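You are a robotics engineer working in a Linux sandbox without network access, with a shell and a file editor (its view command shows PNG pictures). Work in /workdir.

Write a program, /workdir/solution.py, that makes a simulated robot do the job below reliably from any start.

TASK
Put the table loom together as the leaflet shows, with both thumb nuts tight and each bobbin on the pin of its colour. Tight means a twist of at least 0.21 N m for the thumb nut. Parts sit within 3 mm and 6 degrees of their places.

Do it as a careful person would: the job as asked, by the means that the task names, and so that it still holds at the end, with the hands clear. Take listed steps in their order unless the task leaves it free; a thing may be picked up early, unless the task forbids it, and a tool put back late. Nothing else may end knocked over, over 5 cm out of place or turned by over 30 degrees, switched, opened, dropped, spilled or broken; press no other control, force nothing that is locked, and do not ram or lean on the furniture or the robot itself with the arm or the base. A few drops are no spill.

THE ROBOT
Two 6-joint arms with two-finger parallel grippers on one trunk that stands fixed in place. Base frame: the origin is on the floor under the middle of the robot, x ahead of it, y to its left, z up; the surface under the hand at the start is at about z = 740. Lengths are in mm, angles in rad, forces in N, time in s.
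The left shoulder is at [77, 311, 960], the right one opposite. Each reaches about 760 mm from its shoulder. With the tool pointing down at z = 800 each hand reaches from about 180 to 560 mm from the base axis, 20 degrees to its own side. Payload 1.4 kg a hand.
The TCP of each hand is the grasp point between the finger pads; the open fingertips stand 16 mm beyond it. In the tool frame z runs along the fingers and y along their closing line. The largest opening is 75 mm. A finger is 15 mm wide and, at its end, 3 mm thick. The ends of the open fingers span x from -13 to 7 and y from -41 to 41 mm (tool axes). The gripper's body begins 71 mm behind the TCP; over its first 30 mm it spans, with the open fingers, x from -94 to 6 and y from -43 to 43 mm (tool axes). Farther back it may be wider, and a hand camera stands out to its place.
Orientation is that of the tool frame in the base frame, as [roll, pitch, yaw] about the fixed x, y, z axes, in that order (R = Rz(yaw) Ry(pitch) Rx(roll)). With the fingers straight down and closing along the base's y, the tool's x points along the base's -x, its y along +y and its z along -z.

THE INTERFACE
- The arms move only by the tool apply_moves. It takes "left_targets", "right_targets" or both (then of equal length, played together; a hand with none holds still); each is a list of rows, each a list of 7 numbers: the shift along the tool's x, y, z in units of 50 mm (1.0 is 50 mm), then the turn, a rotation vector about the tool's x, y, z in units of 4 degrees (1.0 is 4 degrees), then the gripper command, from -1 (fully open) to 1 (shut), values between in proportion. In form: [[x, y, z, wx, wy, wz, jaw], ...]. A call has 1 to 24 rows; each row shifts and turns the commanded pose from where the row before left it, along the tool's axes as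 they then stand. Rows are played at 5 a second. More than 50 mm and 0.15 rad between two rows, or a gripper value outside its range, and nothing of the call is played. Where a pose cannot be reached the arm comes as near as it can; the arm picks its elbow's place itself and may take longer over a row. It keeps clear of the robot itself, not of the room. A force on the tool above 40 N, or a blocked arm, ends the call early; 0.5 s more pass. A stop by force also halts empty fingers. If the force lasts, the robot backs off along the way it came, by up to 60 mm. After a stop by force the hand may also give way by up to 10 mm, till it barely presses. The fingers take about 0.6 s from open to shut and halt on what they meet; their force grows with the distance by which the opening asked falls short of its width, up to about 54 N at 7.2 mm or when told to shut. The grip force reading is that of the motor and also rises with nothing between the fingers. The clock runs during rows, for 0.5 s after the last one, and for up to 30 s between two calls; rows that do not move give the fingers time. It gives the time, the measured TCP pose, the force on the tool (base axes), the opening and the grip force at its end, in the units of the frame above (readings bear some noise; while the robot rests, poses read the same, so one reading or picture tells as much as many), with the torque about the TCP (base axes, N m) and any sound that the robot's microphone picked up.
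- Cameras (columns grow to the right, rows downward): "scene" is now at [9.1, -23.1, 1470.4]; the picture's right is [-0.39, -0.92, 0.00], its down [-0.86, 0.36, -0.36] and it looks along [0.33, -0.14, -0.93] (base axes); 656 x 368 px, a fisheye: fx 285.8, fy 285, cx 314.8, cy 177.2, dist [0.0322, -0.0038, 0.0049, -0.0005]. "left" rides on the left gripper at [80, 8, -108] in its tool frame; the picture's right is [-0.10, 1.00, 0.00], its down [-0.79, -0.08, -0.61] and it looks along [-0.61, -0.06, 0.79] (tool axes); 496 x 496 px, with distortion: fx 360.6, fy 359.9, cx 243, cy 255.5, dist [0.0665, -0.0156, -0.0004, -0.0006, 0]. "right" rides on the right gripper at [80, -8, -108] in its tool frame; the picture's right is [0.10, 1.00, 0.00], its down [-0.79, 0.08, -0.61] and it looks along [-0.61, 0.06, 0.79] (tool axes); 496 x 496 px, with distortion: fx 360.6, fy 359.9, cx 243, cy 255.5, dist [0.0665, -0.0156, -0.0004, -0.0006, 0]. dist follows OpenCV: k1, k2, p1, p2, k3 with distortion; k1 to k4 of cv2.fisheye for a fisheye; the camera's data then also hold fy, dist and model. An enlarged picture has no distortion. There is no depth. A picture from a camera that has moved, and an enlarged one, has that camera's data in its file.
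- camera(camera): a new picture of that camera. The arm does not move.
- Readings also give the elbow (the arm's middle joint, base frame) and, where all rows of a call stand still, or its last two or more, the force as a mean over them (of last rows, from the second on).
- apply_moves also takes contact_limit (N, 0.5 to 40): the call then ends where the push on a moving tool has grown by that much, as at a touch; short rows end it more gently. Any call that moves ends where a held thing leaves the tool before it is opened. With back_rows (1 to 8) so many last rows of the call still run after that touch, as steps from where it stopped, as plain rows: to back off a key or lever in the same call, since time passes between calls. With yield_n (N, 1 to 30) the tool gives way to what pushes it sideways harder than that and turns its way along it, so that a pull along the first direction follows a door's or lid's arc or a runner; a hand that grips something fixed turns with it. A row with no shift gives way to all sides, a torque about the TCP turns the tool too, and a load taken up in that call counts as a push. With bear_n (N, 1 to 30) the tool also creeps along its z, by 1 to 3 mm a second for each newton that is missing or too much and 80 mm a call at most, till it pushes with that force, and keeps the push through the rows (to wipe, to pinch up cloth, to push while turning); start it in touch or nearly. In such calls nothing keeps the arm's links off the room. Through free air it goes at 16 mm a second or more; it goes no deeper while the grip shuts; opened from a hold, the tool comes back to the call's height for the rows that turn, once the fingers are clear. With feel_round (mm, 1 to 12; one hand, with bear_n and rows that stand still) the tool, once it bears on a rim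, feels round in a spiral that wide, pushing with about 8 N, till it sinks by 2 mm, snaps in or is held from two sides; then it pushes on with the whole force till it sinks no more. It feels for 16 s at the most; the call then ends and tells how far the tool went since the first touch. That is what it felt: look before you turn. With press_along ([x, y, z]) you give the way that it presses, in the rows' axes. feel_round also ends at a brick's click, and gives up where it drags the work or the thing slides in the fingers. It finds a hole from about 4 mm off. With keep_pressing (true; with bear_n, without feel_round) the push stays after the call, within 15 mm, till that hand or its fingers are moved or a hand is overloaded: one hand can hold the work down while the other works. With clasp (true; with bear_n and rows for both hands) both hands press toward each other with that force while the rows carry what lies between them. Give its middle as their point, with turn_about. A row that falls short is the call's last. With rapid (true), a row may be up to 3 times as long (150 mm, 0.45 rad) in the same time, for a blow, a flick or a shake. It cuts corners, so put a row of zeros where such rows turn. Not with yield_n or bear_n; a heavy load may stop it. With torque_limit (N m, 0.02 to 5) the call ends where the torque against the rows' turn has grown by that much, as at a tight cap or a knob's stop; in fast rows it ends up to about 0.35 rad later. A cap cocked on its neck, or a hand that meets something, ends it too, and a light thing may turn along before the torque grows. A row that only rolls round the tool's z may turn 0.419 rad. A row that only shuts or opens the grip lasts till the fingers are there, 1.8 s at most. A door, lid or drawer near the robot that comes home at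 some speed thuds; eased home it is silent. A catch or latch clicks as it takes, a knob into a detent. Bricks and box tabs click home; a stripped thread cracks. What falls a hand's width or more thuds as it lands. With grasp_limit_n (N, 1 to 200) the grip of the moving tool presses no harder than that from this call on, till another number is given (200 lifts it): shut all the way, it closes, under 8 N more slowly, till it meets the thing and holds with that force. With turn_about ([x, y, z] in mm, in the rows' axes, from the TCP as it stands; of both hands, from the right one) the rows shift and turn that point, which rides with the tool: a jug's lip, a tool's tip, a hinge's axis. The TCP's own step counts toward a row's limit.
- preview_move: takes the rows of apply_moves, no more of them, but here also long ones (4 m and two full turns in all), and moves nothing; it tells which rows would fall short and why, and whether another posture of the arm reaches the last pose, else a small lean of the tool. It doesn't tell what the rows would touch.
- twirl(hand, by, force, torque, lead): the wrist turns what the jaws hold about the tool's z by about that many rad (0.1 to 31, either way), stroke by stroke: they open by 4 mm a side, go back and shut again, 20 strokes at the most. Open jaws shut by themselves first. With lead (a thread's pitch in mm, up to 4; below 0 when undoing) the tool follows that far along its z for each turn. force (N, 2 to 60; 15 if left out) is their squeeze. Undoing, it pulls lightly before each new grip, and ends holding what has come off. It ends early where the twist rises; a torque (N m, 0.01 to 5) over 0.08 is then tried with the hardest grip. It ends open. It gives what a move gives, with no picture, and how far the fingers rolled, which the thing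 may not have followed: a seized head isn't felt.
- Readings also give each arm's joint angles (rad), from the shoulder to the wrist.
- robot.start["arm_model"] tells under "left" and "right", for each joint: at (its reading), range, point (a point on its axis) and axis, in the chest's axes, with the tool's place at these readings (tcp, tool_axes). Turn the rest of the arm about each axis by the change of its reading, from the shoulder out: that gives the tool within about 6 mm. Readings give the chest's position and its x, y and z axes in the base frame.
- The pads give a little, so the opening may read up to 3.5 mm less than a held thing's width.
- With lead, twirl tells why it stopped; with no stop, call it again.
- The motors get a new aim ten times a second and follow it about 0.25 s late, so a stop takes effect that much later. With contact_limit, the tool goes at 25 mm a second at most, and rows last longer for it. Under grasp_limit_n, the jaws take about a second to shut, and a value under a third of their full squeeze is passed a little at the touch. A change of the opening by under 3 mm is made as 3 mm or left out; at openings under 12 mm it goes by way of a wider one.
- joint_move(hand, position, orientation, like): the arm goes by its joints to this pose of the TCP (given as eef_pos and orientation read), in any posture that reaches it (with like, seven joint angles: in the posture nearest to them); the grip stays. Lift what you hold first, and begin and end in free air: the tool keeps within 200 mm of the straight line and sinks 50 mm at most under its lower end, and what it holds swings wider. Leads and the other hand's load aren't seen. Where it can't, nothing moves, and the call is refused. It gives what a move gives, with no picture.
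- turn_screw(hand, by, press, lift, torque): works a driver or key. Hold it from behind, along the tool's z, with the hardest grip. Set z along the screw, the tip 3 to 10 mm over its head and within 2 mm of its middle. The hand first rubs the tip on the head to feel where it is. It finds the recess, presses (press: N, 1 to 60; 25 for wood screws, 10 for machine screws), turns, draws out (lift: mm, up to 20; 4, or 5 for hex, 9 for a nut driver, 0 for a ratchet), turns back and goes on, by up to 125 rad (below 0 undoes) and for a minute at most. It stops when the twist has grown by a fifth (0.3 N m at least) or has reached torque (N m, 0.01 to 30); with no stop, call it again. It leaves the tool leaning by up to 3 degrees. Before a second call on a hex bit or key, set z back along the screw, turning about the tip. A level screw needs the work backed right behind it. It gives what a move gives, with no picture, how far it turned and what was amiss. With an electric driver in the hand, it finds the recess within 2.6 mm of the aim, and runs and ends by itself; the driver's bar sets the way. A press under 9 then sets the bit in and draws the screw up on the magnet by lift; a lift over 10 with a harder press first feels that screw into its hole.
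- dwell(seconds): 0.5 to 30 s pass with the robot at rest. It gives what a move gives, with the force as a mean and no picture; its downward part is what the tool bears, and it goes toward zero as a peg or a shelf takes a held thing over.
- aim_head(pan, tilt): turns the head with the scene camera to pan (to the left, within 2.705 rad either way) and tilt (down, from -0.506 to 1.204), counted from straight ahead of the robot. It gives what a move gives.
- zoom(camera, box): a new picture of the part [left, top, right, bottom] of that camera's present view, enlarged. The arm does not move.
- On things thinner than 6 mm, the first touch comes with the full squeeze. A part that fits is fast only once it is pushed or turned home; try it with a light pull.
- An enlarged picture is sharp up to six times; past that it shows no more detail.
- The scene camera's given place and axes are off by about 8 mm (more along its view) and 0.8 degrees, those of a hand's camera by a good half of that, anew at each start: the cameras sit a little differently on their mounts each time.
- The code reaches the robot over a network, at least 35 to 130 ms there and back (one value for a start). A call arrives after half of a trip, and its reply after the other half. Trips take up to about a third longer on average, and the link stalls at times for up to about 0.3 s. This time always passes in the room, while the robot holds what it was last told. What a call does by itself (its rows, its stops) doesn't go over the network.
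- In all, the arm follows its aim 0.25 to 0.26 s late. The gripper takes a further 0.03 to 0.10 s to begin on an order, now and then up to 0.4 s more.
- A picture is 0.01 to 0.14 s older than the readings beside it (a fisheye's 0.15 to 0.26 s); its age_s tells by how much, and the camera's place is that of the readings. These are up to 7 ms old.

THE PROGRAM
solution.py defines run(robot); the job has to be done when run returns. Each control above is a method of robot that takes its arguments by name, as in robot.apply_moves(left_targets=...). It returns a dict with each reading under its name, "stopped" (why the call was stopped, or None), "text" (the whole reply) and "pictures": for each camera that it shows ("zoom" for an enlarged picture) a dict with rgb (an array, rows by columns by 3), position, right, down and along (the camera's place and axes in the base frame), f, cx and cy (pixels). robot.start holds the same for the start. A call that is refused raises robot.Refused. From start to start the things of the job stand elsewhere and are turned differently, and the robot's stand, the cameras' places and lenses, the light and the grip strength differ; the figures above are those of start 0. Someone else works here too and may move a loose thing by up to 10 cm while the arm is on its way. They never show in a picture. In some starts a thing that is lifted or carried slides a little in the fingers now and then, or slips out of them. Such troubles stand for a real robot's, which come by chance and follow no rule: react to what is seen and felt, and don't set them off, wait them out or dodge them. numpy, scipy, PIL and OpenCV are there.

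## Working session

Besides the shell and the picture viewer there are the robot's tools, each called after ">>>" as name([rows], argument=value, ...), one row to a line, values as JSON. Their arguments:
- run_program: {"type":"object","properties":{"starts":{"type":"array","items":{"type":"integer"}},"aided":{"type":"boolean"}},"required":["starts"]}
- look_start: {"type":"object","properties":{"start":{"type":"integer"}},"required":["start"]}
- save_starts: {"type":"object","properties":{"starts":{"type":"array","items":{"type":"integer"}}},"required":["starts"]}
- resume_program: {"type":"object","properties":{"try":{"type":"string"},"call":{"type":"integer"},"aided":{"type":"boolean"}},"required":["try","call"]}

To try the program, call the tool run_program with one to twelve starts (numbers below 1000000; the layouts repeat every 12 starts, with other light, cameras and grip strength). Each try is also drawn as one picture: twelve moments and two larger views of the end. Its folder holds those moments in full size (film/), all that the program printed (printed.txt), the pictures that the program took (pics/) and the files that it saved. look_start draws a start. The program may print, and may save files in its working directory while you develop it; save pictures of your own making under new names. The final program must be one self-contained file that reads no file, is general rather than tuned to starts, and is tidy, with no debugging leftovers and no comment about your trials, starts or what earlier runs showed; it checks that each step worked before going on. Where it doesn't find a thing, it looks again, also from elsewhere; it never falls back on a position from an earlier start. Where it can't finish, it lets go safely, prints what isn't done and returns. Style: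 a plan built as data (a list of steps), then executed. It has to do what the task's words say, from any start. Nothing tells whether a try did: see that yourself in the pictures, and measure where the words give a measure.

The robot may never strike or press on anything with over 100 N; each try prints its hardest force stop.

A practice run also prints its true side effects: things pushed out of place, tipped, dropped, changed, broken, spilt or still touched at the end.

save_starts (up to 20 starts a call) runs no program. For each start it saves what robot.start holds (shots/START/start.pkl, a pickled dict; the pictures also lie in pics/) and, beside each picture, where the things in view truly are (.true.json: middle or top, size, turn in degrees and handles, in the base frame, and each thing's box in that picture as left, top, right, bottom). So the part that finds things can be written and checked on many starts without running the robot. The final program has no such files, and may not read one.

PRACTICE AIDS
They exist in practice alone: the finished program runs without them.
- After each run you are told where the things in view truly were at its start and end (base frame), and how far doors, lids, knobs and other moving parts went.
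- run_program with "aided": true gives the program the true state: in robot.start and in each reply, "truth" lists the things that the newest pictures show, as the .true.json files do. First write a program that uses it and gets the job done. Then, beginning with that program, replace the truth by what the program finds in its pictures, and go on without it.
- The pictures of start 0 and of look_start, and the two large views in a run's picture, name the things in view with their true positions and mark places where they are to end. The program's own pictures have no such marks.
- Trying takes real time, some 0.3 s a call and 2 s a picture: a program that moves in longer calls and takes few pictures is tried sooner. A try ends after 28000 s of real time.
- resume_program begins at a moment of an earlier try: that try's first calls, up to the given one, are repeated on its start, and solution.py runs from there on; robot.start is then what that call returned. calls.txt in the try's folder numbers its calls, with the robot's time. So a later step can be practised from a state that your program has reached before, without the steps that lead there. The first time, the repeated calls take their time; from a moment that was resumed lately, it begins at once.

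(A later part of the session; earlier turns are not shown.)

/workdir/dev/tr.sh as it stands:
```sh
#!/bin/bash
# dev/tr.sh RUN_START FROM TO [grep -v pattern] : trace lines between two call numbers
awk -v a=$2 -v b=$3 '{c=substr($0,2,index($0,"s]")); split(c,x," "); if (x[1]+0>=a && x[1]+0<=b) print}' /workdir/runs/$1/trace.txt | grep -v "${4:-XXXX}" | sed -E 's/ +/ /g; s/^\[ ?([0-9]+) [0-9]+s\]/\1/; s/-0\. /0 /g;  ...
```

View /workdir/runs/041_start126/film.png

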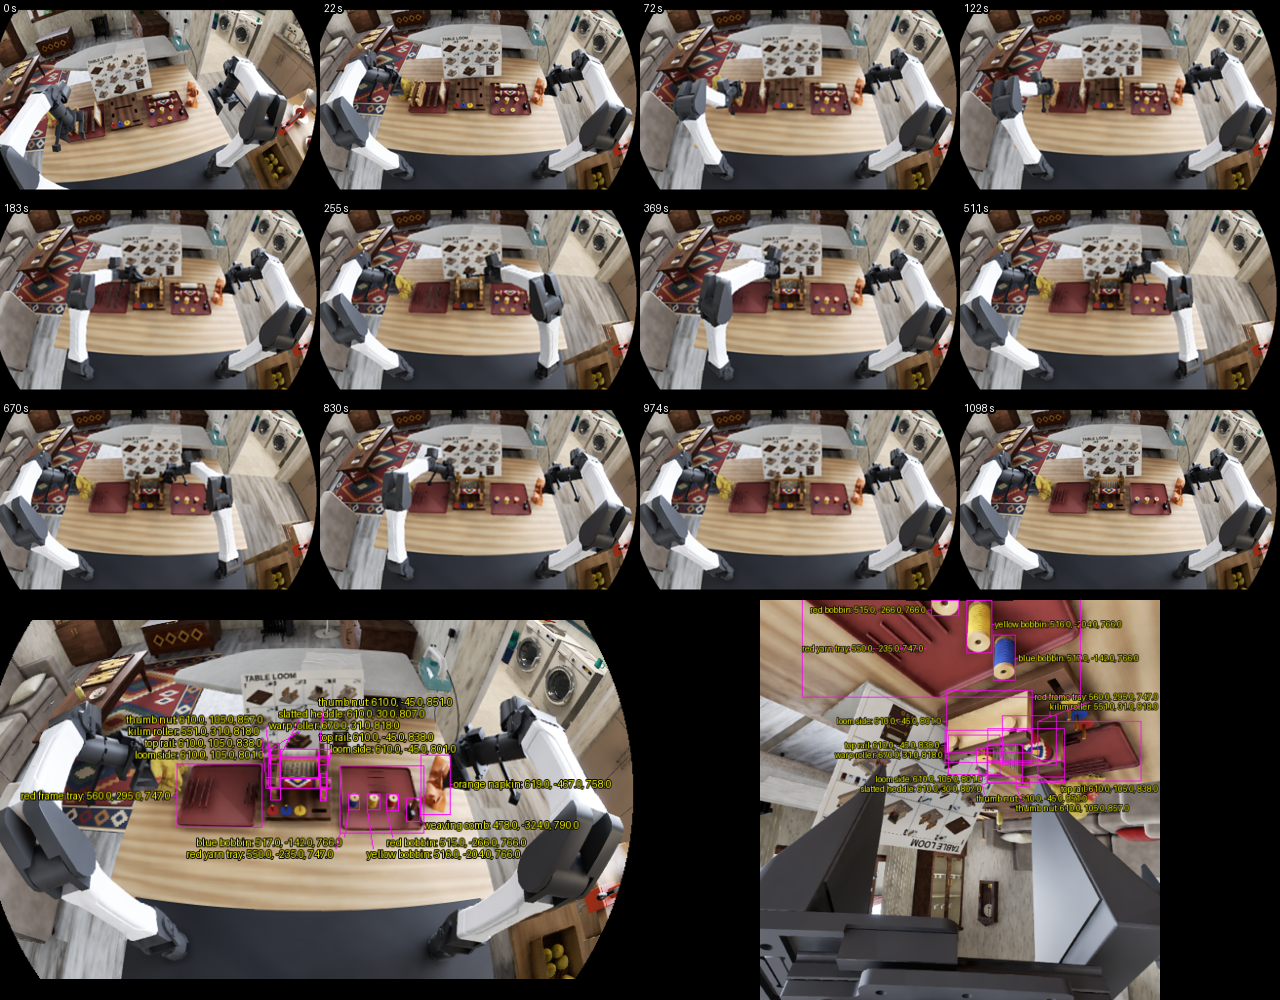

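```bash
cd /workdir && cat src/70_builder.py | sed -n 1,140p; cat src/90_plan.py
```

```text
# ---------------------------------------------------------------------------
# Picking and placing
# ---------------------------------------------------------------------------

class Seat:
    """Where a part is to sit: on what (None: the table), and how deep it goes in.

    A tight mouth is given by its half sizes; slant is how far the way down to it leans to the robot's left.
    """

    def __init__(self, base, local, depth=0.0, mouth=None, slant=0.0):
        self.base, self.local, self.depth, self.mouth, self.slant = base, local, depth, mouth, slant
        self.up = EZ + slant * EY

    @property
    def world(self):
        return self.local if self.base is None else self.base.world @ self.local

    def alike(self, turn):
        return Seat(self.base, self.local @ turn, self.depth, self.mouth, self.slant)

    def holds(self, part):
        offs = (gap(self.world @ turn, part.world) for turn in part.kind.alike)
        return any(np.linalg.norm(off[:3]) < 2.8 and np.linalg.norm(off[3:]) < 7 * DEG for off in offs)


class Leg:
    """One carrying of a part: the arm, the grip's number, the part's alike turn for it, and the seat."""

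    def __init__(self, price, arm, grip, turn, seat):
        self.price, self.arm, self.grip, self.turn, self.seat = price, arm, grip, turn, seat


class Builder:
    PICK_SLACK, PLACE_SLACK = 6.0, 2.5
    REGRIP_PRICE = 1.5
    TRUSTED = 2.7       # the doubt about a hand's place that is left to the looks on the way
    SPOTS = ((380, 0), (330, 100), (330, -100), (290, 0), (300, 200), (300, -200))    # free table, to put things down
    POSTS = ((335, 455, 1060), (235, 480, 1090))                                      # where the cameras stand aside
    # Into a tight mouth: shift along, across, up; share of the tilt along, across; yaw; force along, across, down.
    DIP = [(-2, -2, 5, 1, 1, 0, 0, 0, 0), (-2, -2, 1.5, 1, 1, 0, 0, 0, 0), (-2, -2, -1.5, 1, 1, 0, 0, 0, 0.3),
           (-2, -2, -2, 1, 1, 0, 0, 0, 1.2), (0.5, -2, -2, 1, 1, 0, 1.2, 0, 1.2), (2.5, -2, -2, 1, 1, 0, 2.5, 0, 1.2),
           (2.5, -2, -2, 0.6, 1, 0, 2.5, 0, 1.2), (2, -2, -2, 0, 1, 0, 2.5, 0, 1.2), (2, 0.5, -2, 0, 1, 0, 2, 1.2, 1.2),
           (2, 2.5, -2, 0, 1, 0.7, 2, 2.5, 1.2), (2, 2.5, -3, 0, 0.8, -0.7, 2, 2.5, 1.5),
           (1.5, 2, -4, 0, 0.45, 0.5, 1.5, 2, 2), (1, 1, -6, 0, 0.1, -0.5, 1, 1.2, 2), (0, 0, -10, 0, 0, 0, 0, 0, 2.5),
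           (0, 0, -14, 0, 0, 0, 0, 0, 3), (0, 0, -14, 0, 0, 0, 0, 0, 3)]

    def __init__(self, bench):
        self.bench = bench
        self.excused, self.stand = set(), 0

    # -- choosing --

    def table(self, arm, part, where, slack, rise):
        """The prices of an arm's grips on a part at a pose, by alike turn and grip."""
        kind = part.kind
        aside = Node('hand', self.post(self.bench.other(arm)), arm.hand.shape)
        tools = where @ kind.alike[:, None] @ kind.grips[None]
        return arm.prices(tools.reshape(-1, 4, 4), np.tile(kind.widths, len(kind.alike)), slack,
                          self.bench.obstacles(part) + [aside], rise).reshape(len(kind.alike), -1)

    def rate(self, arm, part, where, slack, rise):
        """For each grip of a part at a pose: the price of its easiest alike turn, and that turn."""
        prices = self.table(arm, part, where, slack, rise)
        return prices.min(0), part.kind.alike[prices.argmin(0)]

    def rates(self, part, where, slack, rise):
        return [self.rate(arm, part, where, slack, rise) for arm in self.bench.arms]

    def best_leg(self, part, picks, puts, seat):
        legs = []
        for arm, (pick, turns), (put, ends) in zip(self.bench.arms, picks, puts):
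            prices = pick + put + part.kind.prices
            i = prices.argmin()
            legs.append(Leg(prices[i], arm, i, turns[i], seat.alike(ends[i])))
        return min(legs, key=lambda leg: leg.price)

    def free_spot(self, part):
        """A place on the table with room for a part."""
        corners = [apply(thing.world, np.linspace(thing.shape.corners, thing.shape.middle, 5).reshape(-1, 3))
                   for thing in self.bench.things if thing is not part and thing.name in STOCK]
        room = [min((np.linalg.norm(each[:, :2] - spot, axis=1).min() for each in corners), default=np.inf)
                for spot in self.SPOTS]
        return np.r_[self.SPOTS[np.minimum(room, part.shape.radius + 25).argmax()], TABLE_Z]

    def stages(self, part, rolls):
        """Seats on the table, clear of all else, at which a part can be gripped anew."""
        spot = self.free_spot(part)
        poses = np.array([flat(*spot, yaw * DEG) @ resting(part.shape, roll)
                          for roll in rolls for yaw in range(0, max(1, LIES[part.name][roll]), 30)])
        points = np.pad(tools_apply(poses, part.kind.points) + 8 * EZ, ((0, 0), (0, 0), (0, 1)))
        return [Seat(None, each) for each in poses[clearance(points, self.bench.obstacles(part)) > 6]]

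    def next_leg(self, part, seat):
        """The first leg of the easiest way to a seat: straight there, or by places to grip anew."""
        picks = self.rates(part, part.world, self.PICK_SLACK, 35)
        puts = self.rates(part, seat.world, self.PLACE_SLACK, seat.depth + 22)
        best = self.best_leg(part, picks, puts, seat)
        log(f'  direct {best.price:.1f}')  #DEV
        regrip = self.REGRIP_PRICE * (4 if part.name == 'roller' else 1)
        for rolls, enough in (([0], 2 * regrip + 2), (LIES[part.name], 30)):
            stages = self.stages(part, rolls) if best.price > enough else []
            rates = [self.rates(part, stage.world, self.PICK_SLACK, 35) for stage in stages]
            onward = [self.best_leg(part, rate, puts, seat).price for rate in rates]
            for stage, rate, price in zip(stages, rates, onward):
                further = min(self.best_leg(part, rate, to, seat).price + then for to, then in zip(rates, onward))
                leg = self.best_leg(part, picks, rate, stage)
                leg.price += regrip + min(price, regrip + further)
                best = min(best, leg, key=lambda each: each.price)
        if not np.isfinite(best.price):
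            raise Setback(f'no grip brings the {part.name} to its place')
        log(f'  leg {best.price:.1f} {best.arm.name} pick', desc(best.arm, part.world @ best.turn @ part.kind.grips[best.grip]), 'put', desc(best.arm, best.seat.world @ part.kind.grips[best.grip]), 'grip', part.kind.grips[best.grip][:3, 3])  #DEV
        return best

    # -- moving --

    def go(self, arm, path, opening=None, **options):
        if not arm.play(path, opening, **options):
            raise Setback(arm.stopped)

    def around(self, arm):
        return self.bench.obstacles(arm.held) + self.bench.other(arm).body

    def way(self, arm, goal, width):
        path = arm.route(goal, self.around(arm), max(arm.width, width))
        if path is None:
            raise Setback('there is no free way')
        return path

    def descend(self, arm, goal, up, top, bottom=0.0, share=1.0):
        self.go(arm, arm.descent(goal, up, top, bottom))
        if not arm.take_up_lag(share=share):
            raise Setback('something is in the way')

    def arrive(self, arm, goal, up, least, opening=None):
        """Go over a pose, as low as is well clear of everything; returns that height."""
        arm.goal, width = goal, opening or arm.width
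        height = arm.free_height(goal, up, width, self.around(arm), least)


# ---------------------------------------------------------------------------
# The plan, in the leaflet's order
# ---------------------------------------------------------------------------

SUNK = BOARD_TOP - TENON
ACROSS = 90 * DEG
FAR_AXLE, NEAR_AXLE = (flat(FRAME_X + x, 0, SUNK + AXLE_Z, ACROSS) for x in (NOTCH_X, -NOTCH_X))
IN_NOTCH = dict(on='board', depth=SIDE_TOP + AXLE - AXLE_Z)
ON_TOP = dict(at=flat(0, 0, SIDE_TOP), depth=STUD_TOP - SIDE_TOP)
ON_STUD = dict(at=flat(0, 0, STUD_TOP - 4), depth=4)
ON_PIN = dict(at=flat(0, 0, 0), depth=PIN_TOP - BOARD_TOP)

PLAN = [
    dict(fit='right side', part='side', on='board', at=flat(FRAME_X, -SIDE_Y, SUNK), depth=TENON, mouth=(65, 8)),
    dict(fit='left side', part='side', on='board', at=flat(FRAME_X, SIDE_Y, SUNK), depth=TENON, mouth=(65, 8)),
    dict(fit='heddle', part='heddle', on='board', at=flat(FRAME_X, 0, SUNK, ACROSS), depth=TENON, mouth=(5, 60)),
    dict(fit='warp roller', part='roller', colour='white', at=FAR_AXLE, **IN_NOTCH),
    dict(fit='kilim roller', part='roller', colour='red', at=NEAR_AXLE, **IN_NOTCH),
    dict(fit='right rail', part='rail', on='right side', **ON_TOP),
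    dict(fit='left rail', part='rail', on='left side', **ON_TOP),
    dict(fit='right nut', part='nut', on='right side', slant=-0.25, **ON_STUD),
    dict(tighten='right nut'),
    dict(fit='left nut', part='nut', on='left side', slant=0.25, **ON_STUD),
    dict(tighten='left nut'),
    dict(fit='yellow bobbin', part='bobbin', colour='yellow', on='yellow pin', **ON_PIN),
    dict(fit='blue bobbin', part='bobbin', colour='blue', on='blue pin', **ON_PIN),
    dict(fit='red bobbin', part='bobbin', colour='red', on='red pin', **ON_PIN),
    dict(fit='comb', part='comb', on='board', at=flat(PIN_X, COMB_Y, SUNK, ACROSS), depth=TENON, mouth=(6, 22)),
    dict(centre='warp roller'),
    dict(centre='kilim roller'),
    dict(centre='heddle'),
]


def title(step):
    return '{} the {}'.format(*next(iter(step.items())))


class Job:
    TRIES, ROUNDS = 9, 80   # the most setbacks in a row, and the most beginnings of steps in all

    def __init__(self, robot):
        self.bench = Bench(robot)
        self.builder, self.surveyor = Builder(self.bench), Surveyor(self.bench)
        self.troubles = (Setback, robot.Refused, np.linalg.LinAlgError)

    def named(self, name):
        """The board, a pin, or the part that a step has fitted; None if there is none."""
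        bench = self.bench
        return {'board': bench.board, **bench.pins, **{thing.step: thing for thing in bench.things}}.get(name)

    def seat(self, step):
        if not self.named(step['on']):
            raise Setback(f"the {step['on']} is not seen")
        return Seat(self.named(step['on']), step['at'], step['depth'], step.get('mouth'), step.get('slant', 0))

    def parts_for(self, step):
        return [thing for thing in self.bench.things
                if thing.name == step['part'] and thing.colour == step.get('colour') and not thing.step]

    def is_done(self, step):
        """Whether a step is done; a part that is seen to sit in its seat is taken as fitted from then on."""
        if 'fit' not in step:
            part = self.named(*step.values())
            return bool(part) and part.checked
        if self.named(step['on']) and not self.named(step['fit']):
            seat = self.seat(step)
            for part in filter(seat.holds, self.parts_for(step)):
                part.attach(seat.base)
                part.step = step['fit']
        return bool(self.named(step['fit']))

    def undone(self):
        return [step for step in PLAN if not self.is_done(step)]

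    def execute(self, step):
        for arm in self.bench.arms:
            self.builder.calibrate(arm)
        if 'tighten' in step:
            return Tightener(self.builder, self.named(step['tighten'])).tighten()
        if 'centre' in step:
            return Centrer(self.builder, self.named(step['centre'])).centre()
        seat, parts = self.seat(step), self.parts_for(step)
        if not parts:
            raise Setback(f"the {step['fit']} is not found")
        self.builder.carry(min(parts, key=lambda part: np.linalg.norm(part.at - seat.world[:3, 3])), seat)
        if not self.is_done(step):
            raise Setback(f"the {step['fit']} does not sit in its place")
        self.builder.excused.clear()

    def look_round(self):
        """Survey the table with the hands out of the way, and again from elsewhere if a part is not found."""
        for _ in Builder.POSTS:
            self.builder.stand_back()
            self.builder.stand += 1
            if not self.surveyor.survey():
                break
        self.builder.stand = 0

    def work(self):
        bench, failures = self.bench, 0
        bench.turn_head()
        for arm in bench.arms:
            bench.find_mount(arm)
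        for _ in range(self.ROUNDS):
            try:
                self.look_round()
                steps = self.undone()
                save_state(self)  #DEV
                if not steps:
                    return
                log('STEP', title(steps[0]))  #DEV
                self.execute(steps[0])
                failures = 0
                for arm in bench.arms:
                    arm.failures.clear()
            except self.troubles as setback:
                print(f'Setback: {setback}')
                log('SETBACK', setback)  #DEV
                failures += 1
                if failures == self.TRIES:
                    return
                for arm in bench.arms:
                    arm.failures += [] if arm.goal is None else [arm.goal]

    def finish(self):
        for _ in range(3):
            try:
                self.builder.stand_back()
                break
            except self.troubles as setback:
                print(f'Setback while letting go: {setback}')
        steps = self.undone()
        print('Not done: ' + ', '.join(map(title, steps)) if steps else 'The loom is put together.')


def run(robot):
    job = Job(robot)
    job.work()
    job.finish()
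```

```bash
cd /workdir && grep -n "def play\|def take_up_lag\|def follow\|left the tool\|stopped" src/*.py; ls dev/e*.py | tail -5; cat dev/step.sh; cat build.py; sed -n 480,600p runs/041_start126/calls.txt | grep -v zoom | tr '\n' ';'
```

```text
src/50_arm.py:36:        self.q = self.held = self.stopped = self.goal = None
src/50_arm.py:56:        self.q, self.width, self.stopped = q, reply[self.name + '_width'], reply.get('stopped') or next(short, None)
src/50_arm.py:86:    def play(self, path, opening=None, pushes=0.0, steady=False, squeeze=FULL_GRIP):
src/50_arm.py:87:        """Go through joint angles, with one opening and push for all or one for each. False if the arm was stopped.
src/50_arm.py:111:            if self.stopped:
src/50_arm.py:113:                if 'measured' in self.stopped or 'out of reach' in self.stopped:
src/50_arm.py:115:                log(f'  STOPPED {self.name}: {self.stopped} F {self.force}')  #DEV
src/50_arm.py:119:    def take_up_lag(self, most=13.0, share=1.0):
src/70_builder.py:121:            raise Setback(arm.stopped)
src/70_builder.py:190:        if opening == 0 or arm.stopped:
src/70_builder.py:192:        arm.relax([opening if arm.stopped else arm.opening] * 2 + [opening] * 3)
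src/70_builder.py:228:            if near or arm.opening == 0 or arm.stopped:
dev/e5.py
dev/e6.py
dev/e7.py
dev/e8.py
dev/e9.py
#!/bin/bash
# dev/step.sh RUN_START "step words" N_CALLS [grep -v] [width]: trace from the first begin of a step
a=$(grep "STEP.*$2" /workdir/runs/$1/trace.txt | head -1 | sed -E 's/\[ *([0-9]+).*/\1/'); /workdir/dev/tr.sh $1 $a $((a+$3)) "calib\|survey\|saved\|${4:-XXXX}" ${5:-175}
"""python3 build.py [final | dev [experiment file]]"""
import glob, sys
text = ''.join(open(f).read() for f in sorted(glob.glob('/workdir/src/*.py')))
if sys.argv[1] == 'final':
    text = ''.join(l for l in text.splitlines(True) if not l.rstrip().endswith('#DEV'))
else:
    text += open('/workdir/dev/hooks.py').read() + ''.join(open(f).read() for f in sys.argv[2:])
compile(text, 'solution.py', 'exec')
open('/workdir/solution.py', 'w').write(text)
480 764.9 s apply_moves;481 765.7 s apply_moves;482 766.6 s apply_moves;483 767.5 s apply_moves;484 770.9 s apply_moves;485 775.6 s apply_moves;486 780.4 s apply_moves;490 783.4 s apply_moves;491 784.2 s apply_moves;492 785.1 s apply_moves;493 785.9 s apply_moves;494 786.9 s apply_moves;495 787.7 s apply_moves;496 788.6 s apply_moves;497 789.4 s apply_moves;498 790.3 s apply_moves;499 791.1 s apply_moves;500 793.0 s apply_moves;501 794.3 s apply_moves;502 798.0 s apply_moves;513 809.0 s apply_moves;514 810.2 s apply_moves;515 812.2 s apply_moves;517 814.7 s apply_moves;519 816.4 s apply_moves;520 817.7 s apply_moves;522 823.4 s apply_moves;523 825.4 s apply_moves;527 829.6 s apply_moves;531 834.4 s apply_moves;535 839.7 s apply_moves;539 843.2 s apply_moves;540 845.3 s apply_moves;544 849.3 s apply_moves;548 852.5 s apply_moves;552 856.3 s apply_moves;553 857.6 s apply_moves;557 862.9 s apply_moves;568 873.0 s apply_moves;569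 875.0 s apply_moves;571 877.6 s apply_moves;573 881.8 s apply_moves;574 883.5 s apply_moves;575 885.4 s apply_moves;576 888.9 s apply_moves;587 898.7 s apply_moves;588 900.8 s apply_moves;590 903.5 s apply_moves;592 907.4 s apply_moves;593 909.1 s apply_moves;594 910.8 s apply_moves;595 914.1 s apply_moves;
```

```bash
cd /workdir && sed -n 28,150p src/50_arm.py; sed -n 140,262p src/70_builder.py; ls -t dev/e*.py | head -3; cat $(ls -t dev/e*.py | head -1); cat dev/hooks.py | head -120
```

```text
        self.robot, self.name = robot, name
        self.side = 1 if name == 'left' else -1
        start = robot.start
        self.link = Linkage(start['arm_model'][name], pose(start['chest position'], np.array(start['chest axes']).T))
        self.calibration = Calibration(self.link)
        self.hand = Node(name, np.eye(4), palm_shape(), margin=2)
        self.fingers = [Node('finger', np.eye(4), finger_shape(side), self.hand, margin=1.3) for side in (-1, 1)]
        self.limbs = [Node('limb', np.eye(4), limb_shape(length), margin=5) for length in self.link.lengths]
        self.q = self.held = self.stopped = self.goal = None
        self.parked, self.squeeze = False, FULL_GRIP
        self.failures = []      # the goals at which the present step has gone wrong
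        self.read(start)
        self.command, self.aim, self.opening = self.reading, self.q, self.width
        self.bias, self.trail = np.zeros(6), np.zeros(6)
        self.lens = start['pictures'][name]
        self.camera = Node('camera', inv(self.reading) @ camera_pose(self.lens), parent=self.hand)

    @property
    def body(self):
        return [self.hand, *self.fingers, *self.limbs]

    def read(self, reply):
        self.reading = pose(reply[self.name + '_eef_pos'],
                            Rotation.from_euler('xyz', reply[self.name + '_orientation']).as_matrix())
        q = np.array(reply[self.name + '_joint angles'])[JOINTS]
        if self.q is not None:
            self.calibration.moved(q - self.q)
        short = (line for line in reply.get('text', '').splitlines() if 'out of reach' in line)
        self.q, self.width, self.stopped = q, reply[self.name + '_width'], reply.get('stopped') or next(short, None)
        self.force, self.torque = np.array(reply[self.name + '_force']), np.array(reply[self.name + '_torque'])
        self.hand.local = self.calibration.predict(q)[0]
        for finger, side in zip(self.fingers, (-1, 1)):
            finger.local = pose((0, side * self.width / 2, 0))
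        joints = self.link.forward(q)[1]
        for limb, a, b in zip(self.limbs, joints[1:], joints[2:]):
            along, across = unit(b - a), unit(np.cross(b - a, b - joints[0] + EZ))
            limb.local = pose(a, np.array([along, across, np.cross(along, across)]).T)

    @property
    def aimed(self):
        """The true pose that the arm was last sent to."""
        return self.calibration.predict(self.aim)[0]

    def sighting(self, eye, sight, roll=0.0):
        """The tool's pose at which its camera looks from a place along a direction."""
        across = unit(np.cross(EZ, sight))
        axes = np.array([np.cross(across, sight), across, sight]).T @ rot(EZ * roll) @ rot(EY * 25 * DEG)
        return pose(eye - axes @ self.camera.local[:3, 3], axes)

    def give(self, q, push):
        """How far the joints give under the held part's weight and a push (force, and torque about the TCP)."""
        tool, points, axes = self.link.forward(q)
        torques = np.cross(axes, tool[:3, 3] - points) @ push[:3] + axes @ push[3:]
        if self.held:
            centre = apply(tool @ self.held.local, self.held.shape.middle)
            torques += np.cross(axes, centre - points)[:, 2] * self.held.kind.weight
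        return torques / self.STIFFNESS

    def play(self, path, opening=None, pushes=0.0, steady=False, squeeze=FULL_GRIP):
        """Go through joint angles, with one opening and push for all or one for each. False if the arm was stopped.

        The commands lead each joint by its friction; with steady, that lead stays as it is.
        """
        openings = np.broadcast_to(self.opening if opening is None else opening, len(path)).clip(0, OPEN)
        targets, last = [], self.command
        for q, width, push in zip(path, openings, np.broadcast_to(pushes, (len(path), 6))):
            for sense in () if steady else (self.trail, self.calibration.sense):
                sense[:] = np.clip(sense + (q - self.aim) / 0.002, -1, 1)
            target = nudge(self.link.forward(q + self.trail * self.FRICTION + self.give(q, push))[0], self.bias)
            target = target if distance(last, target) > 0.2 else last
            targets += [(m, width) for m in between(last, target, 49, 0.148)]
            last, self.aim = target, q
        self.opening, self.parked = openings[-1], False
        options = {} if squeeze == self.squeeze == FULL_GRIP else {'grasp_limit_n': squeeze}
        self.squeeze = squeeze
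        for first in range(0, len(targets), 24):
            rows, passed = [], []
            for target, width in targets[first:first + 24]:
                step = inv(self.command) @ target
                rows.append([*(step[:3, 3] / 50), *(rotvec(step[:3, :3]) / (4 * DEG)), 1 - 2 * width / OPEN])
                passed += between(self.command, target, 1, 0.004)
                self.command = target
            self.read(self.robot.apply_moves(**{self.name + '_targets': np.round(rows, 7).tolist()}, **options))
            if self.stopped:
                self.command, self.aim = min(passed, key=lambda m: distance(m, self.reading)), self.q
                if 'measured' in self.stopped or 'out of reach' in self.stopped:
                    self.command, self.bias = self.reading, np.zeros(6)
                log(f'  STOPPED {self.name}: {self.stopped} F {self.force}')  #DEV
                return False
        return True

    def take_up_lag(self, most=13.0, share=1.0):
        """From here on, lead the commands by what the tool now falls short. False if that is too much for free air."""
        lag = gap(self.link.forward(self.q)[0], self.link.forward(self.aim)[0])
        log('    lag', dg(lag), 'bias', dg(self.bias), 'trail', self.trail)  #DEV
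        if extent(lag) > most or extent(self.bias + lag) > 25:
            self.aim = self.q
            return False
        self.bias, self.aim = self.bias + share * lag, self.aim + share * (self.q - self.aim)
        return True

    def drop_lead(self):
        """In free air: end the lead, and count the commands from the readings if the two have drifted apart."""
        usual = self.link.forward(self.q + self.trail * self.FRICTION)[0]
        log('    drift', dg(gap(usual, self.command)), 'bias', dg(self.bias))  #DEV
        self.bias = np.zeros(6)
        if distance(usual, self.command) > 6:
            self.command = usual

    def relax(self, openings):
        """Stay where the arm is without pushing, while the fingers go through some openings."""
        self.trail[:] = 0
        return self.play([self.q] * len(openings), openings, steady=True)

    def line(self, *goals, step=25.0, turn=0.1):
        """Joint angles along straight ways through true poses."""
        ends = (self.aimed, *goals)
        return [self.calibration.aim(m) for a, b in zip(ends, ends[1:]) for m in between(a, b, step, turn)]

    def descent(self, goal, up, top, bottom=0.0):
        """Joint angles straight down to a pose, each joint coming from one side so that it trails steadily."""
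        aim = self.calibration.aim
        side = np.sign(aim(shifted(goal, 10 * up)) - aim(goal) - 0.002 * self.trail + 1e-9)
        height = arm.free_height(goal, up, width, self.around(arm), least)
        self.go(arm, self.way(arm, shifted(goal, up * (height + 18)), width), opening)
        self.descend(arm, goal, up, height + 18, height)
        return height

    def post(self, arm):
        """Where a hand stands aside, with its camera on the loom."""
        target = (self.bench.board.at if self.bench.board else np.array([560, 0, TABLE_Z])) + (15, 0, 60)
        x, y, z = self.POSTS[self.stand % len(self.POSTS)]
        eye = np.array([x, 0.3 * target[1] + arm.side * y, z])
        return arm.sighting(eye, rot(EZ * arm.side * 14 * DEG) @ unit(target - eye))

    def park(self, arm):
        """Send a hand to its post; False if it stands there already."""
        if arm.parked and distance(arm.hand.local, self.post(arm)) < 60:
            return False
        path = self.way(arm, self.post(arm), OPEN)
        self.go(arm, path, np.where(np.arange(len(path)) < len(path) // 2, arm.opening, OPEN))
        arm.drop_lead()
        arm.parked, arm.goal = True, None
        return True

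    def calibrate(self, arm):
        """Look at the board from the postures in which the hand's true pose is in doubt."""
        bench, calibration = self.bench, arm.calibration
        eyes = np.array(list(itertools.product((340, 450, 560), (-40, 90, 220), (980, 1060)))) * (1, arm.side, 1)
        eyes = eyes + EY * bench.board.at[1]
        tools = np.array([arm.sighting(eye, unit(bench.board.at - eye), roll * DEG)
                          for eye in eyes for roll in range(0, 360, 45)])
        postures, spare, room, _ = calibration.inverse(tools)
        able = (spare > 15) & (room > 0.15) & (arm.clearances(tools, OPEN, self.around(arm)) > 39)
        for _ in range(4):
            doubts = [np.trace(calibration.doubt(q)[:3, :3]) if each else 0 for q, each in zip(postures, able)]
            log(f'  calibrate {arm.name}: {able.sum()} postures, doubt {np.sqrt(max(doubts)):.1f}')  #DEV
            if max(doubts) < self.TRUSTED ** 2:
                break
            able[np.argmax(doubts)] = False
            self.go(arm, self.way(arm, tools[np.argmax(doubts)], OPEN), OPEN)
            bench.look(arm)
        if self.park(arm):
            bench.look(arm)

    def set_watch(self, arm):
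        """Have the other hand watch an arm's work."""
        if self.park(self.bench.other(arm)):
            self.bench.look(self.bench.other(arm))

    def withdraw(self, arm, part=None):
        """Open the fingers a little, if they are shut, and rise from what is between them."""
        here, opening = arm.hand.local, arm.opening
        if opening == 0 or arm.stopped:
            opening = min(OPEN, arm.width + 2 * self.slack(arm, here, arm.width, part, 8))
        arm.relax([opening if arm.stopped else arm.opening] * 2 + [opening] * 3)
        height = arm.free_height(here, way_out(here), opening, self.around(arm), 24)
        self.go(arm, arm.line(shifted(here, way_out(here) * (height + 6)), step=10))

    def set_down(self, arm):
        """Put the held part on free table, in the way of lying that is nearest to how it is held."""
        part, arm.bias = arm.held, np.zeros(6)
        seats = [stage.alike(turn) for stage in self.stages(part, LIES[part.name]) for turn in part.kind.alike]
        as_held = shifted(arm.hand.local, self.free_spot(part) - part.middle)
        tools = np.array([seat.world @ inv(part.local) for seat in seats] + [as_held])
        turning = np.arccos(np.clip(tools[:, 2, :3] @ as_held[2, :3], -1, 1))
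        prices = arm.prices(tools, np.full(len(tools), arm.width), 3.0, self.around(arm), 30) + 12 * turning
        tool = tools[prices.argmin()] if np.isfinite(prices.min()) else as_held

        def touching():
            balls = arm.balls(tool[None], arm.width)[2][0]
            lowest = min(apply(tool @ part.local, part.shape.corners)[:, 2].min(), (balls[:, 2] - balls[:, 3]).min())
            return raised(tool, TABLE_Z - lowest)

        height = self.arrive(arm, touching(), EZ, 14)
        self.bench.look(arm, part, [SLID], watched=True)
        arm.play(arm.descent(touching(), EZ, height))
        arm.held = None
        part.attach(None)

    def stand_back(self):
        """Empty both hands safely and send them to their posts."""
        for arm in self.bench.arms:
            part = arm.held
            if part and arm.width < 6:
                arm.held = None
                part.attach(None)
                self.bench.lose(part)
            elif part:
                self.set_down(arm)
            near = arm.clearances(arm.hand.local[None], arm.width, self.bench.obstacles())[0] < 11
            if near or arm.opening == 0 or arm.stopped:
                self.withdraw(arm, part)
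        for arm in self.bench.arms:
            self.park(arm)

    def slack(self, arm, tool, width, part, most):
        """How far the fingers can open on each side of a part."""
        things = self.bench.obstacles(part)
        for slack in np.arange(most, 2.9, -1.0):
            if clearance(arm.balls(tool[None], width, slack)[2][:, :2 * len(FINGER_POINTS)], things).min() > 1.2:
                return slack
        return self.PLACE_SLACK

    def sight(self, arm, part, doubt=None, watched=False):
        """Measure a part's pose, allowing for more if it is not as thought."""
        wider = [SLID, spread(6, 6)] if part is arm.held else [] if part.step else [spread((6, 6, 2), (2, 2, 5))]
        if not self.bench.look(arm, part, [part.cov if doubt is None else doubt, *wider], watched):
            if not part.step:
                self.bench.doubted.add(part)
            raise Setback(f'the {part.name} is not seen')

    def check_neighbours(self):
        """Stop for a new survey if the last look missed a loose part."""
        missed = {thing for thing in self.bench.missed - self.excused if thing.name in STOCK and not thing.step}
        self.excused |= missed
        if missed:
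            raise Setback(f'the {missed.pop().name} nearby is not seen')

    # -- picking --

    def straddle(self, arm, part, held, width):
        """Bring the open fingers round a part; returns how far they are then off the grip."""
        opening = width + 2 * max(self.PICK_SLACK, self.slack(arm, part.world @ held, width, part, 9))
        up = way_out(part.world @ held)
        height = self.arrive(arm, part.world @ held, up, 20, opening)
dev/e18.py
dev/e17.py
dev/e16.py
# resume before a nut is tightened; log how the loom moves
STATE, SWAY = '/workdir/runs/034_start77/state_558.pkl', 3.0
def experiment(R):
    s0 = R.start; job = load_state(R, STATE); b = job.bench; Tightener.SWAY = SWAY
    for a in b.arms: a.read(s0)
    _sight = Builder.sight; seen = []
    def sight(self, *a, **k):
        _sight(self, *a, **k); tr = R.last.get('truth') or []
        s = sorted([t for t in tr if 'loom side' in t['name']], key=lambda t: t['centre'][1]); h = [t for t in tr if 'heddle' in t['name']]
        if len(s) == 2 and h:
            seen.append((*s[0]['centre'][:2], *s[1]['centre'][:2], h[0]['centre'][0], h[0]['tilt'])); log('TRUE', seen[-1])
    Builder.sight = sight
    step = job.undone()[0]; c0 = _T['calls']
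    for _ in range(5):
        try: job.execute(step); break
        except Setback as e: print('setback', e); log('SETBACK', e); job.look_round()
    print(SWAY, step, 'calls', _T['calls'] - c0, 'first', seen[0], 'last', seen[-1], 'tilts', [s[-1] for s in seen if s[-1]])


# ======================= DEV =======================
import os, pickle, time
np.set_printoptions(precision=1, suppress=True, linewidth=220)
_T = {'f': None, 'n': 0, 'calls': 0, 't0': time.time(), 'rt': 0.0, 'clock': 0}
def heading(m): return np.arctan2(m[1, 0], m[0, 0])
def lean_of(m): return np.arccos(np.clip(m[2, 2], -1, 1))
def dg(g): return np.r_[g[:3], np.asarray(g[3:6]) / DEG]
def log(*a):
    if _T['f'] is None: _T['f'] = open('trace.txt', 'w', buffering=1)
    print(f"[{_T['calls']:3d} {time.time() - _T['t0']:4.0f}s]", *a, file=_T['f'])
def show(fit, text):
    _T['n'] += 1
    log(f"  p{_T['n']:03d}", text)
    os.makedirs('ov', exist_ok=True)
    for k, pic in enumerate(fit.pictures):
        s = 1.5 if pic.size[0] < 1000 else 1
        im = cv2.resize(pic.rgb[..., ::-1], None, fx=s, fy=s, interpolation=cv2.INTER_CUBIC)
        for p in fit.probes:
            if p.picture is pic:
                for (u, v), m in zip((p.pixels() + .5) * s - .5, p.miss):
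                    cv2.circle(im, (int(round(u * 8)), int(round(v * 8))), 8, (0, 255, 0) if abs(m) < 1 else (255, 0, 255), -1, cv2.LINE_AA, 3)
        cv2.imwrite(f"ov/p{_T['n']:03d}{'' if k == 0 else k}.jpg", im, [1, 88])
class Rec:
    def __init__(s, robot): s.r = robot; s.start = robot.start; s.Refused = robot.Refused; s.log = [('start', {}, robot.start)]; s.last = robot.start; s.keep = False
    def __getattr__(s, n):
        def f(**k):
            t = time.time(); r = getattr(s.r, n)(**k); _T['calls'] += 1; _T['rt'] += time.time() - t; s.last = r
            if s.keep: s.log.append((n, k, r))
            for line in r.get('text', '').split('\n'):
                if 'sound' in line.lower() or 'heard' in line.lower(): log('  HEARD', line[:200])
            return r
        return f
def save_state(job, name='state'):
    pickle.dump(state_of(job.bench)[0], open(f"{name}_{_T['calls']}.pkl", 'wb')); log('saved', name, _T['calls'])
def dump_look(b, arm, focus, doubts, watched, arms):
    d, idx = state_of(b); d.update(fisheye=None, start=None, arm=arm.name, focus=idx(focus), doubts=doubts, watched=watched, n=1 + watched + len(arms) - 1, pic=_T['n'] + 1, truth=b.robot.last.get('truth'))
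    with open('looks.pkl', 'ab') as f: pickle.dump(d, f)
def state_of(b):
    nodes = b.things + b.lost + b.fences + list(b.pins.values()); i = 0
    while i < len(nodes):
        if isinstance(nodes[i].parent, Thing) and nodes[i].parent not in nodes: nodes.append(nodes[i].parent)
        i += 1
    idx = lambda n: None if n is None else nodes.index(n) if n in nodes else n.name
    d = dict(v=2, calls=_T['calls'], fisheye=b.fisheye, neck=b.neck.local, head=b.head.local, headcov=b.head.cov, start=b.robot.start0 if 'start0' in b.robot.__dict__ else b.robot.start,
             nodes=[dict({k: v for k, v in t.__dict__.items() if k != 'shape'}, parent=idx(t.parent)) for t in nodes],
             things=list(map(idx, b.things)), lost=list(map(idx, b.lost)), fences=list(map(idx, b.fences)), pins={k: idx(v) for k, v in b.pins.items()}, board=idx(b.board),
             arms=[dict(state=a.calibration.state, cov=a.calibration.cov, cam=a.camera.local, held=idx(a.held), sense=a.calibration.sense, hand=a.hand.local, fingers=[f.local for f in a.fingers], limbs=[f.local for f in a.limbs],
                        rest={k: v for k, v in a.__dict__.items() if isinstance(v, (np.ndarray, float, int))}) for a in b.arms])
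    return d, idx
def load_state(robot, path):
    d = pickle.load(open(path, 'rb')) if isinstance(path, str) else path; robot.start = robot.start0 = d['start']; job = Job(robot); b = job.bench; _T['calls'] = d['calls']
    b.fisheye = d['fisheye']; b.neck.local = d.get('neck', np.eye(4)); b.head.local, b.head.cov = d['head'], d.get('headcov', spread(8, .8)); job.nodes = nodes = []
    node = lambda i: None if i is None else nodes[i] if isinstance(i, int) else [a.hand for a in b.arms if a.name == i][0]
    if 'v' in d:
        for t in d['nodes']: n = Thing(t['name'], t['local']); n.__dict__.update(t); n.checked = t.get('checked', t.get('tight')); nodes.append(n)
        for n in nodes: n.parent = node(n.parent)
        b.things, b.lost, b.fences = (list(map(node, d[k])) for k in ('things', 'lost', 'fences')); b.pins = {k: node(v) for k, v in d['pins'].items()}; b.board = node(d['board'])
    for a, s in zip(b.arms, d['arms']):
        a.calibration.state, a.camera.local, a.held, a.hand.local = s['state'], s['cam'], node(s['held']), s['hand']; a.__dict__.update(s['rest']); a.calibration.sense = s['sense']
        if 'v' in d: a.calibration.cov = s['cov']
        if len(s['state']) == 36: a.calibration.state = np.delete(s['state'], [9, 10, 11]); a.calibration.cov = np.delete(np.delete(s['cov'], [9, 10, 11], 0), [9, 10, 11], 1) if 'v' in d else a.calibration.first_cov
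        for f, m in zip(a.fingers + a.limbs, s['fingers'] + s['limbs']): f.local = m
    return job
def desc(arm, T):
    q, sp, room, _ = arm.calibration.inverse(T[None]); z = T[:3, 2]
    return f'{T[:3,3].round()} lean {np.degrees(np.arccos(-z[2])):.0f} az {np.degrees(np.arctan2(z[1],z[0])):.0f} tiltY {np.degrees(np.arcsin(T[2,1])):.0f} spare {sp[0]:.0f} room {room[0]:.2f}'
_run = globals().get('run')
def run(robot):
    import traceback
    _T.update(f=None, n=0, calls=0, t0=time.time(), rt=0.0)
    R = Rec(robot)
    try: (globals().get('experiment') or _run)(R)
    except Exception: log(traceback.format_exc()); print('CRASH', traceback.format_exc().split(chr(10))[-2][:150])
    finally:
        log('end; robot time', round(_T['rt']), 'cpu', round(time.process_time()), 'clock', R.last.get('clock'))
        if R.keep: pickle.dump(R.log, open('log.pkl', 'wb'))
def truth_of(b, part):
    """truth minus estimate, of the part's middle"""
    ts = [t for t in b.robot.last.get('truth') or [] if part.name in t['name']]
    if not ts: return ''
    t = min(ts, key=lambda t: np.linalg.norm(np.array(t['centre']) - part.middle))
    bo = [np.array(x['centre']) - b.board.middle for x in b.robot.last.get('truth') if 'board' in x['name']]
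    return f"truth-est {np.array(t['centre']) - part.middle - (bo[0] if bo else 0)}{'' if bo else '*'} tilt {t.get('tilt')}"
```

```bash
cd /workdir && ls runs/041_start126/pics | grep -v json | tail -n 110 | tr '\n' ' '; sed -n 262,300p src/70_builder.py; grep -n -i "nut" src/[1-4]*.py; grep -h "  stroke .*left\|  stroke .*right" runs/040_start1{14,11,17}/trace.txt; grep -h -B6 -A3 "left the tool" runs/040_start*/trace.txt | cut -c1-200 | head -40
```

```text
604_zoom.png 605_zoom.png 607_zoom.png 608_zoom.png 609_zoom.png 610_zoom.png 611_zoom.png 612_zoom.png 613_zoom.png 614_zoom.png 615_zoom.png 616_zoom.png 620_zoom.png 622_zoom.png 627_zoom.png 628_zoom.png 629_zoom.png 630_zoom.png 631_zoom.png 632_zoom.png 633_zoom.png 634_zoom.png 635_zoom.png 636_zoom.png 639_zoom.png 641_zoom.png 646_zoom.png 647_zoom.png 648_zoom.png 649_zoom.png 650_zoom.png 651_zoom.png 652_zoom.png 653_zoom.png 654_zoom.png 655_zoom.png 659_zoom.png 661_zoom.png 667_zoom.png 668_zoom.png 669_zoom.png 670_zoom.png 671_zoom.png 672_zoom.png 673_zoom.png 674_zoom.png 675_zoom.png 676_zoom.png 679_zoom.png 681_zoom.png 686_zoom.png 687_zoom.png 688_zoom.png 689_zoom.png 690_zoom.png 691_zoom.png 692_zoom.png 693_zoom.png 694_zoom.png 696_zoom.png 699_zoom.png 701_zoom.png 706_zoom.png 707_zoom.png 708_zoom.png 709_zoom.png 710_zoom.png 711_zoom.png 712_zoom.png 713_zoom.png 714_zoom.png 715_zoom.png 718_zoom.png 720_zoom.png 725_zoom.png 726_zoom.png 727_zoom.png 728_zoom.png 729_zoom.png 730_zoom.png 731_zoom.png 732_zoom.png 733_zoom.png 735_zoom.png 738_zoom.png 740_zoom.png 745_zoom.png 746_zoom.png 747_zoom.png 748_zoom.png 749_zoom.png 750_zoom.png 751_zoom.png 752_zoom.png 753_zoom.png 754_zoom.png 757_zoom.png 759_zoom.png 764_zoom.png 765_zoom.png 766_zoom.png 767_zoom.png 768_zoom.png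 769_zoom.png 770_zoom.png 771_zoom.png 772_zoom.png 773_zoom.png 777_zoom.png 779_zoom.png         height = self.arrive(arm, part.world @ held, up, 20, opening)
        self.sight(arm, part, part.cov if part.step else part.cov + spread((2, 2, 0.2), (0.1, 0.1, 2)))
        self.check_neighbours()
        for _ in range(3):
            self.descend(arm, part.world @ held, up, height, share=0.6)
            self.sight(arm, part)
            off = inv(held) @ inv(part.world) @ arm.hand.local
            log('  at grip, off', dg(gap(part.world @ held, arm.hand.local)))  #DEV
            if np.abs(off[:3, 3]).max() < 2.2:
                break
            height = 16
        return off

    def pick(self, arm, part, grip):
        held, width = part.kind.grips[grip], part.kind.widths[grip]
        off = self.straddle(arm, part, held, width)
        self.go(arm, [arm.aim] * 3, 0.0)
        log('  width', arm.width, 'of', width)  #DEV
        if abs(arm.width - width + 1) > 3.5:
            raise Setback('the grip missed')
        part.put(inv(held @ pose(off[:3, 3] * (1, 0, 1), rot(rotvec(off[:3, :3]) * EY))), arm.hand)
        arm.held, part.cov = part, HELD
        self.go(arm, arm.line(raised(arm.aimed, 24), step=8))
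        self.sight(arm, part)

    # -- placing --

    def dipping(self, arm, seat):
        """Poses, forces and their points by which a part enters a tight mouth.

        It comes down tilted, so that one corner dips in, and is drawn against the mouth's end and then its side.
        """
        half, axes = np.array(seat.mouth, float), self.bench.board.world[:3, :3]
        way = np.sign((arm.link.points[0] - seat.world[:3, 3]) @ axes)[:2]
        order, steps = np.argsort(-half), []
        for row in self.DIP:
            shift, share, drag = (np.array(pair)[order] * way for pair in (row[0:2], row[3:5], row[6:8]))
            tilt, low = share * np.clip(0.9 / half, 3 * DEG, 9 * DEG), axes @ np.r_[share * half, 0]
            leaning = turned(seat.world, seat.world[:3, 3] + low, axes @ (-tilt[1], tilt[0], row[5] * DEG))
src/25_parts.py:89:def nut_shape():
src/25_parts.py:136:          'roller': roller_shape(), 'bobbin': bobbin_shape(), 'nut': nut_shape(), 'comb': comb_shape(),
src/25_parts.py:140:STOCK = {'side': 2, 'heddle': 1, 'roller': 2, 'rail': 2, 'comb': 1, 'bobbin': 3, 'nut': 2}
src/25_parts.py:143:        'nut': {0: 0, 180: 0, 90: 360}}
src/30_vision.py:33:        self.checked = False    # a nut is tight, another part in the middle of its play
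src/45_grips.py:72:        'nut': Kind('nut', 0.1, spins(72),
[365 1010s]   stroke 6.8 right 9 [609. -57. 865.] lean 68 az 85 tiltY -0 spare 21 room 0.43 -> [602. -53. 865.] lean 68 az 45 tiltY -0 spare 127 room 1.08 [-6.  0. 15.]
[555 1615s]   stroke 5.4 left 7 [604. 114. 864.] lean 75 az -55 tiltY -0 spare 142 room 0.75 -> [609. 116. 864.] lean 75 az -85 tiltY 0 spare 32 room 0.27 [-6.  0. 15.]
[355  949s]   stroke 6.7 right 9 [607. -56. 865.] lean 67 az 85 tiltY 0 spare 22 room 0.43 -> [600. -52. 865.] lean 67 az 45 tiltY -0 spare 129 room 1.08 [-6.  0. 15.]
[552 1568s]   stroke 5.4 left 7 [602. 115. 864.] lean 75 az -55 tiltY -0 spare 144 room 0.74 -> [608. 117. 864.] lean 75 az -85 tiltY -0 spare 35 room 0.25 [-6.  0. 15.]
[628 1937s]   stroke 6.8 right 9 [608. -58. 865.] lean 67 az 85 tiltY 0 spare 26 room 0.45 -> [601. -55. 865.] lean 67 az 45 tiltY -0 spare 133 room 1.05 [-6.  0. 15.]
[815 2631s]   stroke 5.4 left 7 [603. 113. 864.] lean 75 az -55 tiltY -0 spare 141 room 0.75 -> [608. 115. 864.] lean 75 az -85 tiltY -0 spare 32 room 0.27 [-6.  0. 15.]
[213  620s]     lag [ 0.6 -0.6  0.7  0.1 -0.  -0.1] bias [-1.9  0.6 -0.8 -0.1  0.3  0.2] trail [ 1.   1.  -1.  -1.   1.  -0.8]
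[214  624s]   p059 look right hand [ 0.1  0.1  0.4 -0.   0.  -0. ] rest [  1.  142.5] roller [-0.1  0.  -0.  -0.   0.   0. ] [  0.9 291. ] grades 0.92 0.76
[214  624s]   at grip, off [-0.4  0.7 -0.4 -0.1  0.   0.1]
[215  626s]   width 30.8 of 32.6
[217  630s]   p060 look right hand [-0.2 -0.2 -0.6 -0.   0.  -0. ] rest [  0.9 227.4] roller [ 0.   0.1  0.   0.1 -0.3  0.4] [  0.3 276. ] grades 0.84 0.26
[217  631s]   p061 look right hand [-0.2 -0.2 -0.6 -0.   0.  -0. ] rest [  0.9 241.7] roller [ 8.3  0.  20.1  0.1 -0.1  0.2] [  0.9 246. ] grades 0.85 0.86
[218  633s]   STOPPED right: stopped in row 1 (right hand): the held thing left the tool; the commanded pose is now the measured one F [-0.5 -0.3 -0.6]
[218  633s] SETBACK stopped in row 1 (right hand): the held thing left the tool; the commanded pose is now the measured one
[221  637s]     drift [ 0.9 -0.4 -0.1  0.1  0.  -0.2] bias [0. 0. 0. 0. 0. 0.]
[229  650s]   p062 survey boa 0.83 sid 0.96 sid 0.91 hed 0.79 rol 0.96 rai 0.84 rai 0.80 com 0.72 bob 0.82 bob 0.86 nut 0.96 nut 0.98 bob 0.70 head [-0. -0. -0. -0.  0.  0.]
[230  654s]   p063 look left hand [-0.   0.1  0.   0.  -0.   0. ] rest [  0.8 733.2] grades 0.76
--
[619 1773s]     lag [-0.4  0.3  1.1 -0.1 -0.  -0. ] bias [ 1.9 -1.1  3.8 -0.1  0.1  0.2] trail [ 1. -1.  1. -1.  1.  1.]
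[620 1780s]     lag [-1.1 -0.2 -1.1 -0.1  0.1  0.2] bias [ 1.7 -0.9  4.4 -0.1  0.1  0.2] trail [ 1. -1.  1. -1.  1.  1.]
[621 1786s]     lag [ 0.1 -0.1  1.5  0.1  0.1 -0.1] bias [ 1.2 -1.   3.8 -0.2  0.1  0.3] trail [ 1. -1.  1. -1.  1.  1.]
[624 1791s]   p149 look left hand [ 0.2  0.2  0.4  0.  -0.   0. ] rest [   0.9 2051.8] nut [-0.1 -0.1 -0.4 -0.  -0.   0. ] [  1. 116.] grades 0.70 0.94
[624 1791s]   nut at 4.29 truth-est [1.  0.4 0.3] tilt 0
[625 1798s]     lag [-0.1 -0.5 -0.9  0.  -0.   0.1] bias [ 1.2 -1.1  4.6 -0.2  0.2  0.2] trail [ 1. -1.  1. -1.  1.  1.]
[626 1803s]   STOPPED left: stopped in row 6 (left hand): the held thing left the tool; the commanded pose is now the measured one F [1.3 0.1 0.6]
[626 1803s] SETBACK stopped in row 6 (left hand): the held thing left the tool; the commanded pose is now the measured one
[629 1809s]     drift [ 0.2  1.  -0.8  0.3 -0.2 -0. ] bias [0. 0. 0. 0. 0. 0.]
[637 1821s]   p150 survey boa 0.93 sid 0.95 sid 0.97 hed 0.81 rol 0.88 rol 0.61 rai 0.98 rai 0.95 com 0.80 bob 0.87 bob 0.86 bob 0.85 nut 0.98 nut 0.96 head [ 0.1 -0.  -0.  -0.  -0.  -0. ]
[638 1824s]   p151 look left hand [-0.  -0.1  0.1  0.   0.1  0.1] rest [  0.8 585.9] grades 0.79
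--
[310  903s]     lag [ 2.5 -0.1  2.3  0.  -0.3  0.2] bias [0. 0. 0. 0. 0. 0.] trail [ 1.  1.  1. -1. -1.  1.]
[311  906s]   p085 look right hand [ 0.7 -0.8 -0.   0.1 -0.1 -0.2] rest [  0.9 491.8] nut [ 0.2  0.2  0.   0.  -0.  -0. ] [ 1. 68.] grades 0.84 0.92
[312  908s]     lag [-0.  -0.1 -0.7 -0.3  0.  -0. ] bias [ 2.5 -0.1  2.3  0.  -0.3  0.2] trail [ 1.  1.  1. -1. -1.  1.]
[313  909s]   p086 look right hand [-0.2  0.4 -0.4  0.1  0.   0.1] rest [  0.9 286.2] nut [ 0. -0.  0.  0. -0.  0.] [ 0.9 54. ] grades 0.80 0.80
[313  909s]   at grip, off [-0.3  0.6  0.3  0.4  0.   0.1]
[314  911s]   width 27.0 of 28.4
[315  913s]   STOPPED right: stopped in row 3 (right hand): the held thing left the tool; the commanded pose is now the measured one F [-0.2 -0.3  0.4]
[315  913s] SETBACK stopped in row 3 (right hand): the held thing left the tool; the commanded pose is now the measured one
[318  917s]     drift [ 1.7  0.3  0.7  0.1 -0.1 -0.1] bias [0. 0. 0. 0. 0. 0.]
[326  935s]   p087 survey boa 0.90 sid 0.87 sid 0.93 hed 0.76 rol 0.95 rol 0.95 rai 0.96 rai 0.92 com 0.78 bob 0.88 bob 0.86 bob 0.84 nut 0.95 head [ 0.  -0.1 -0.1 -0.  -0.   0. ]
[327  937s]   p088 look left hand [0.  0.3 0.  0.  0.  0. ] rest [  0.9 566.7] grades 0.84
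```

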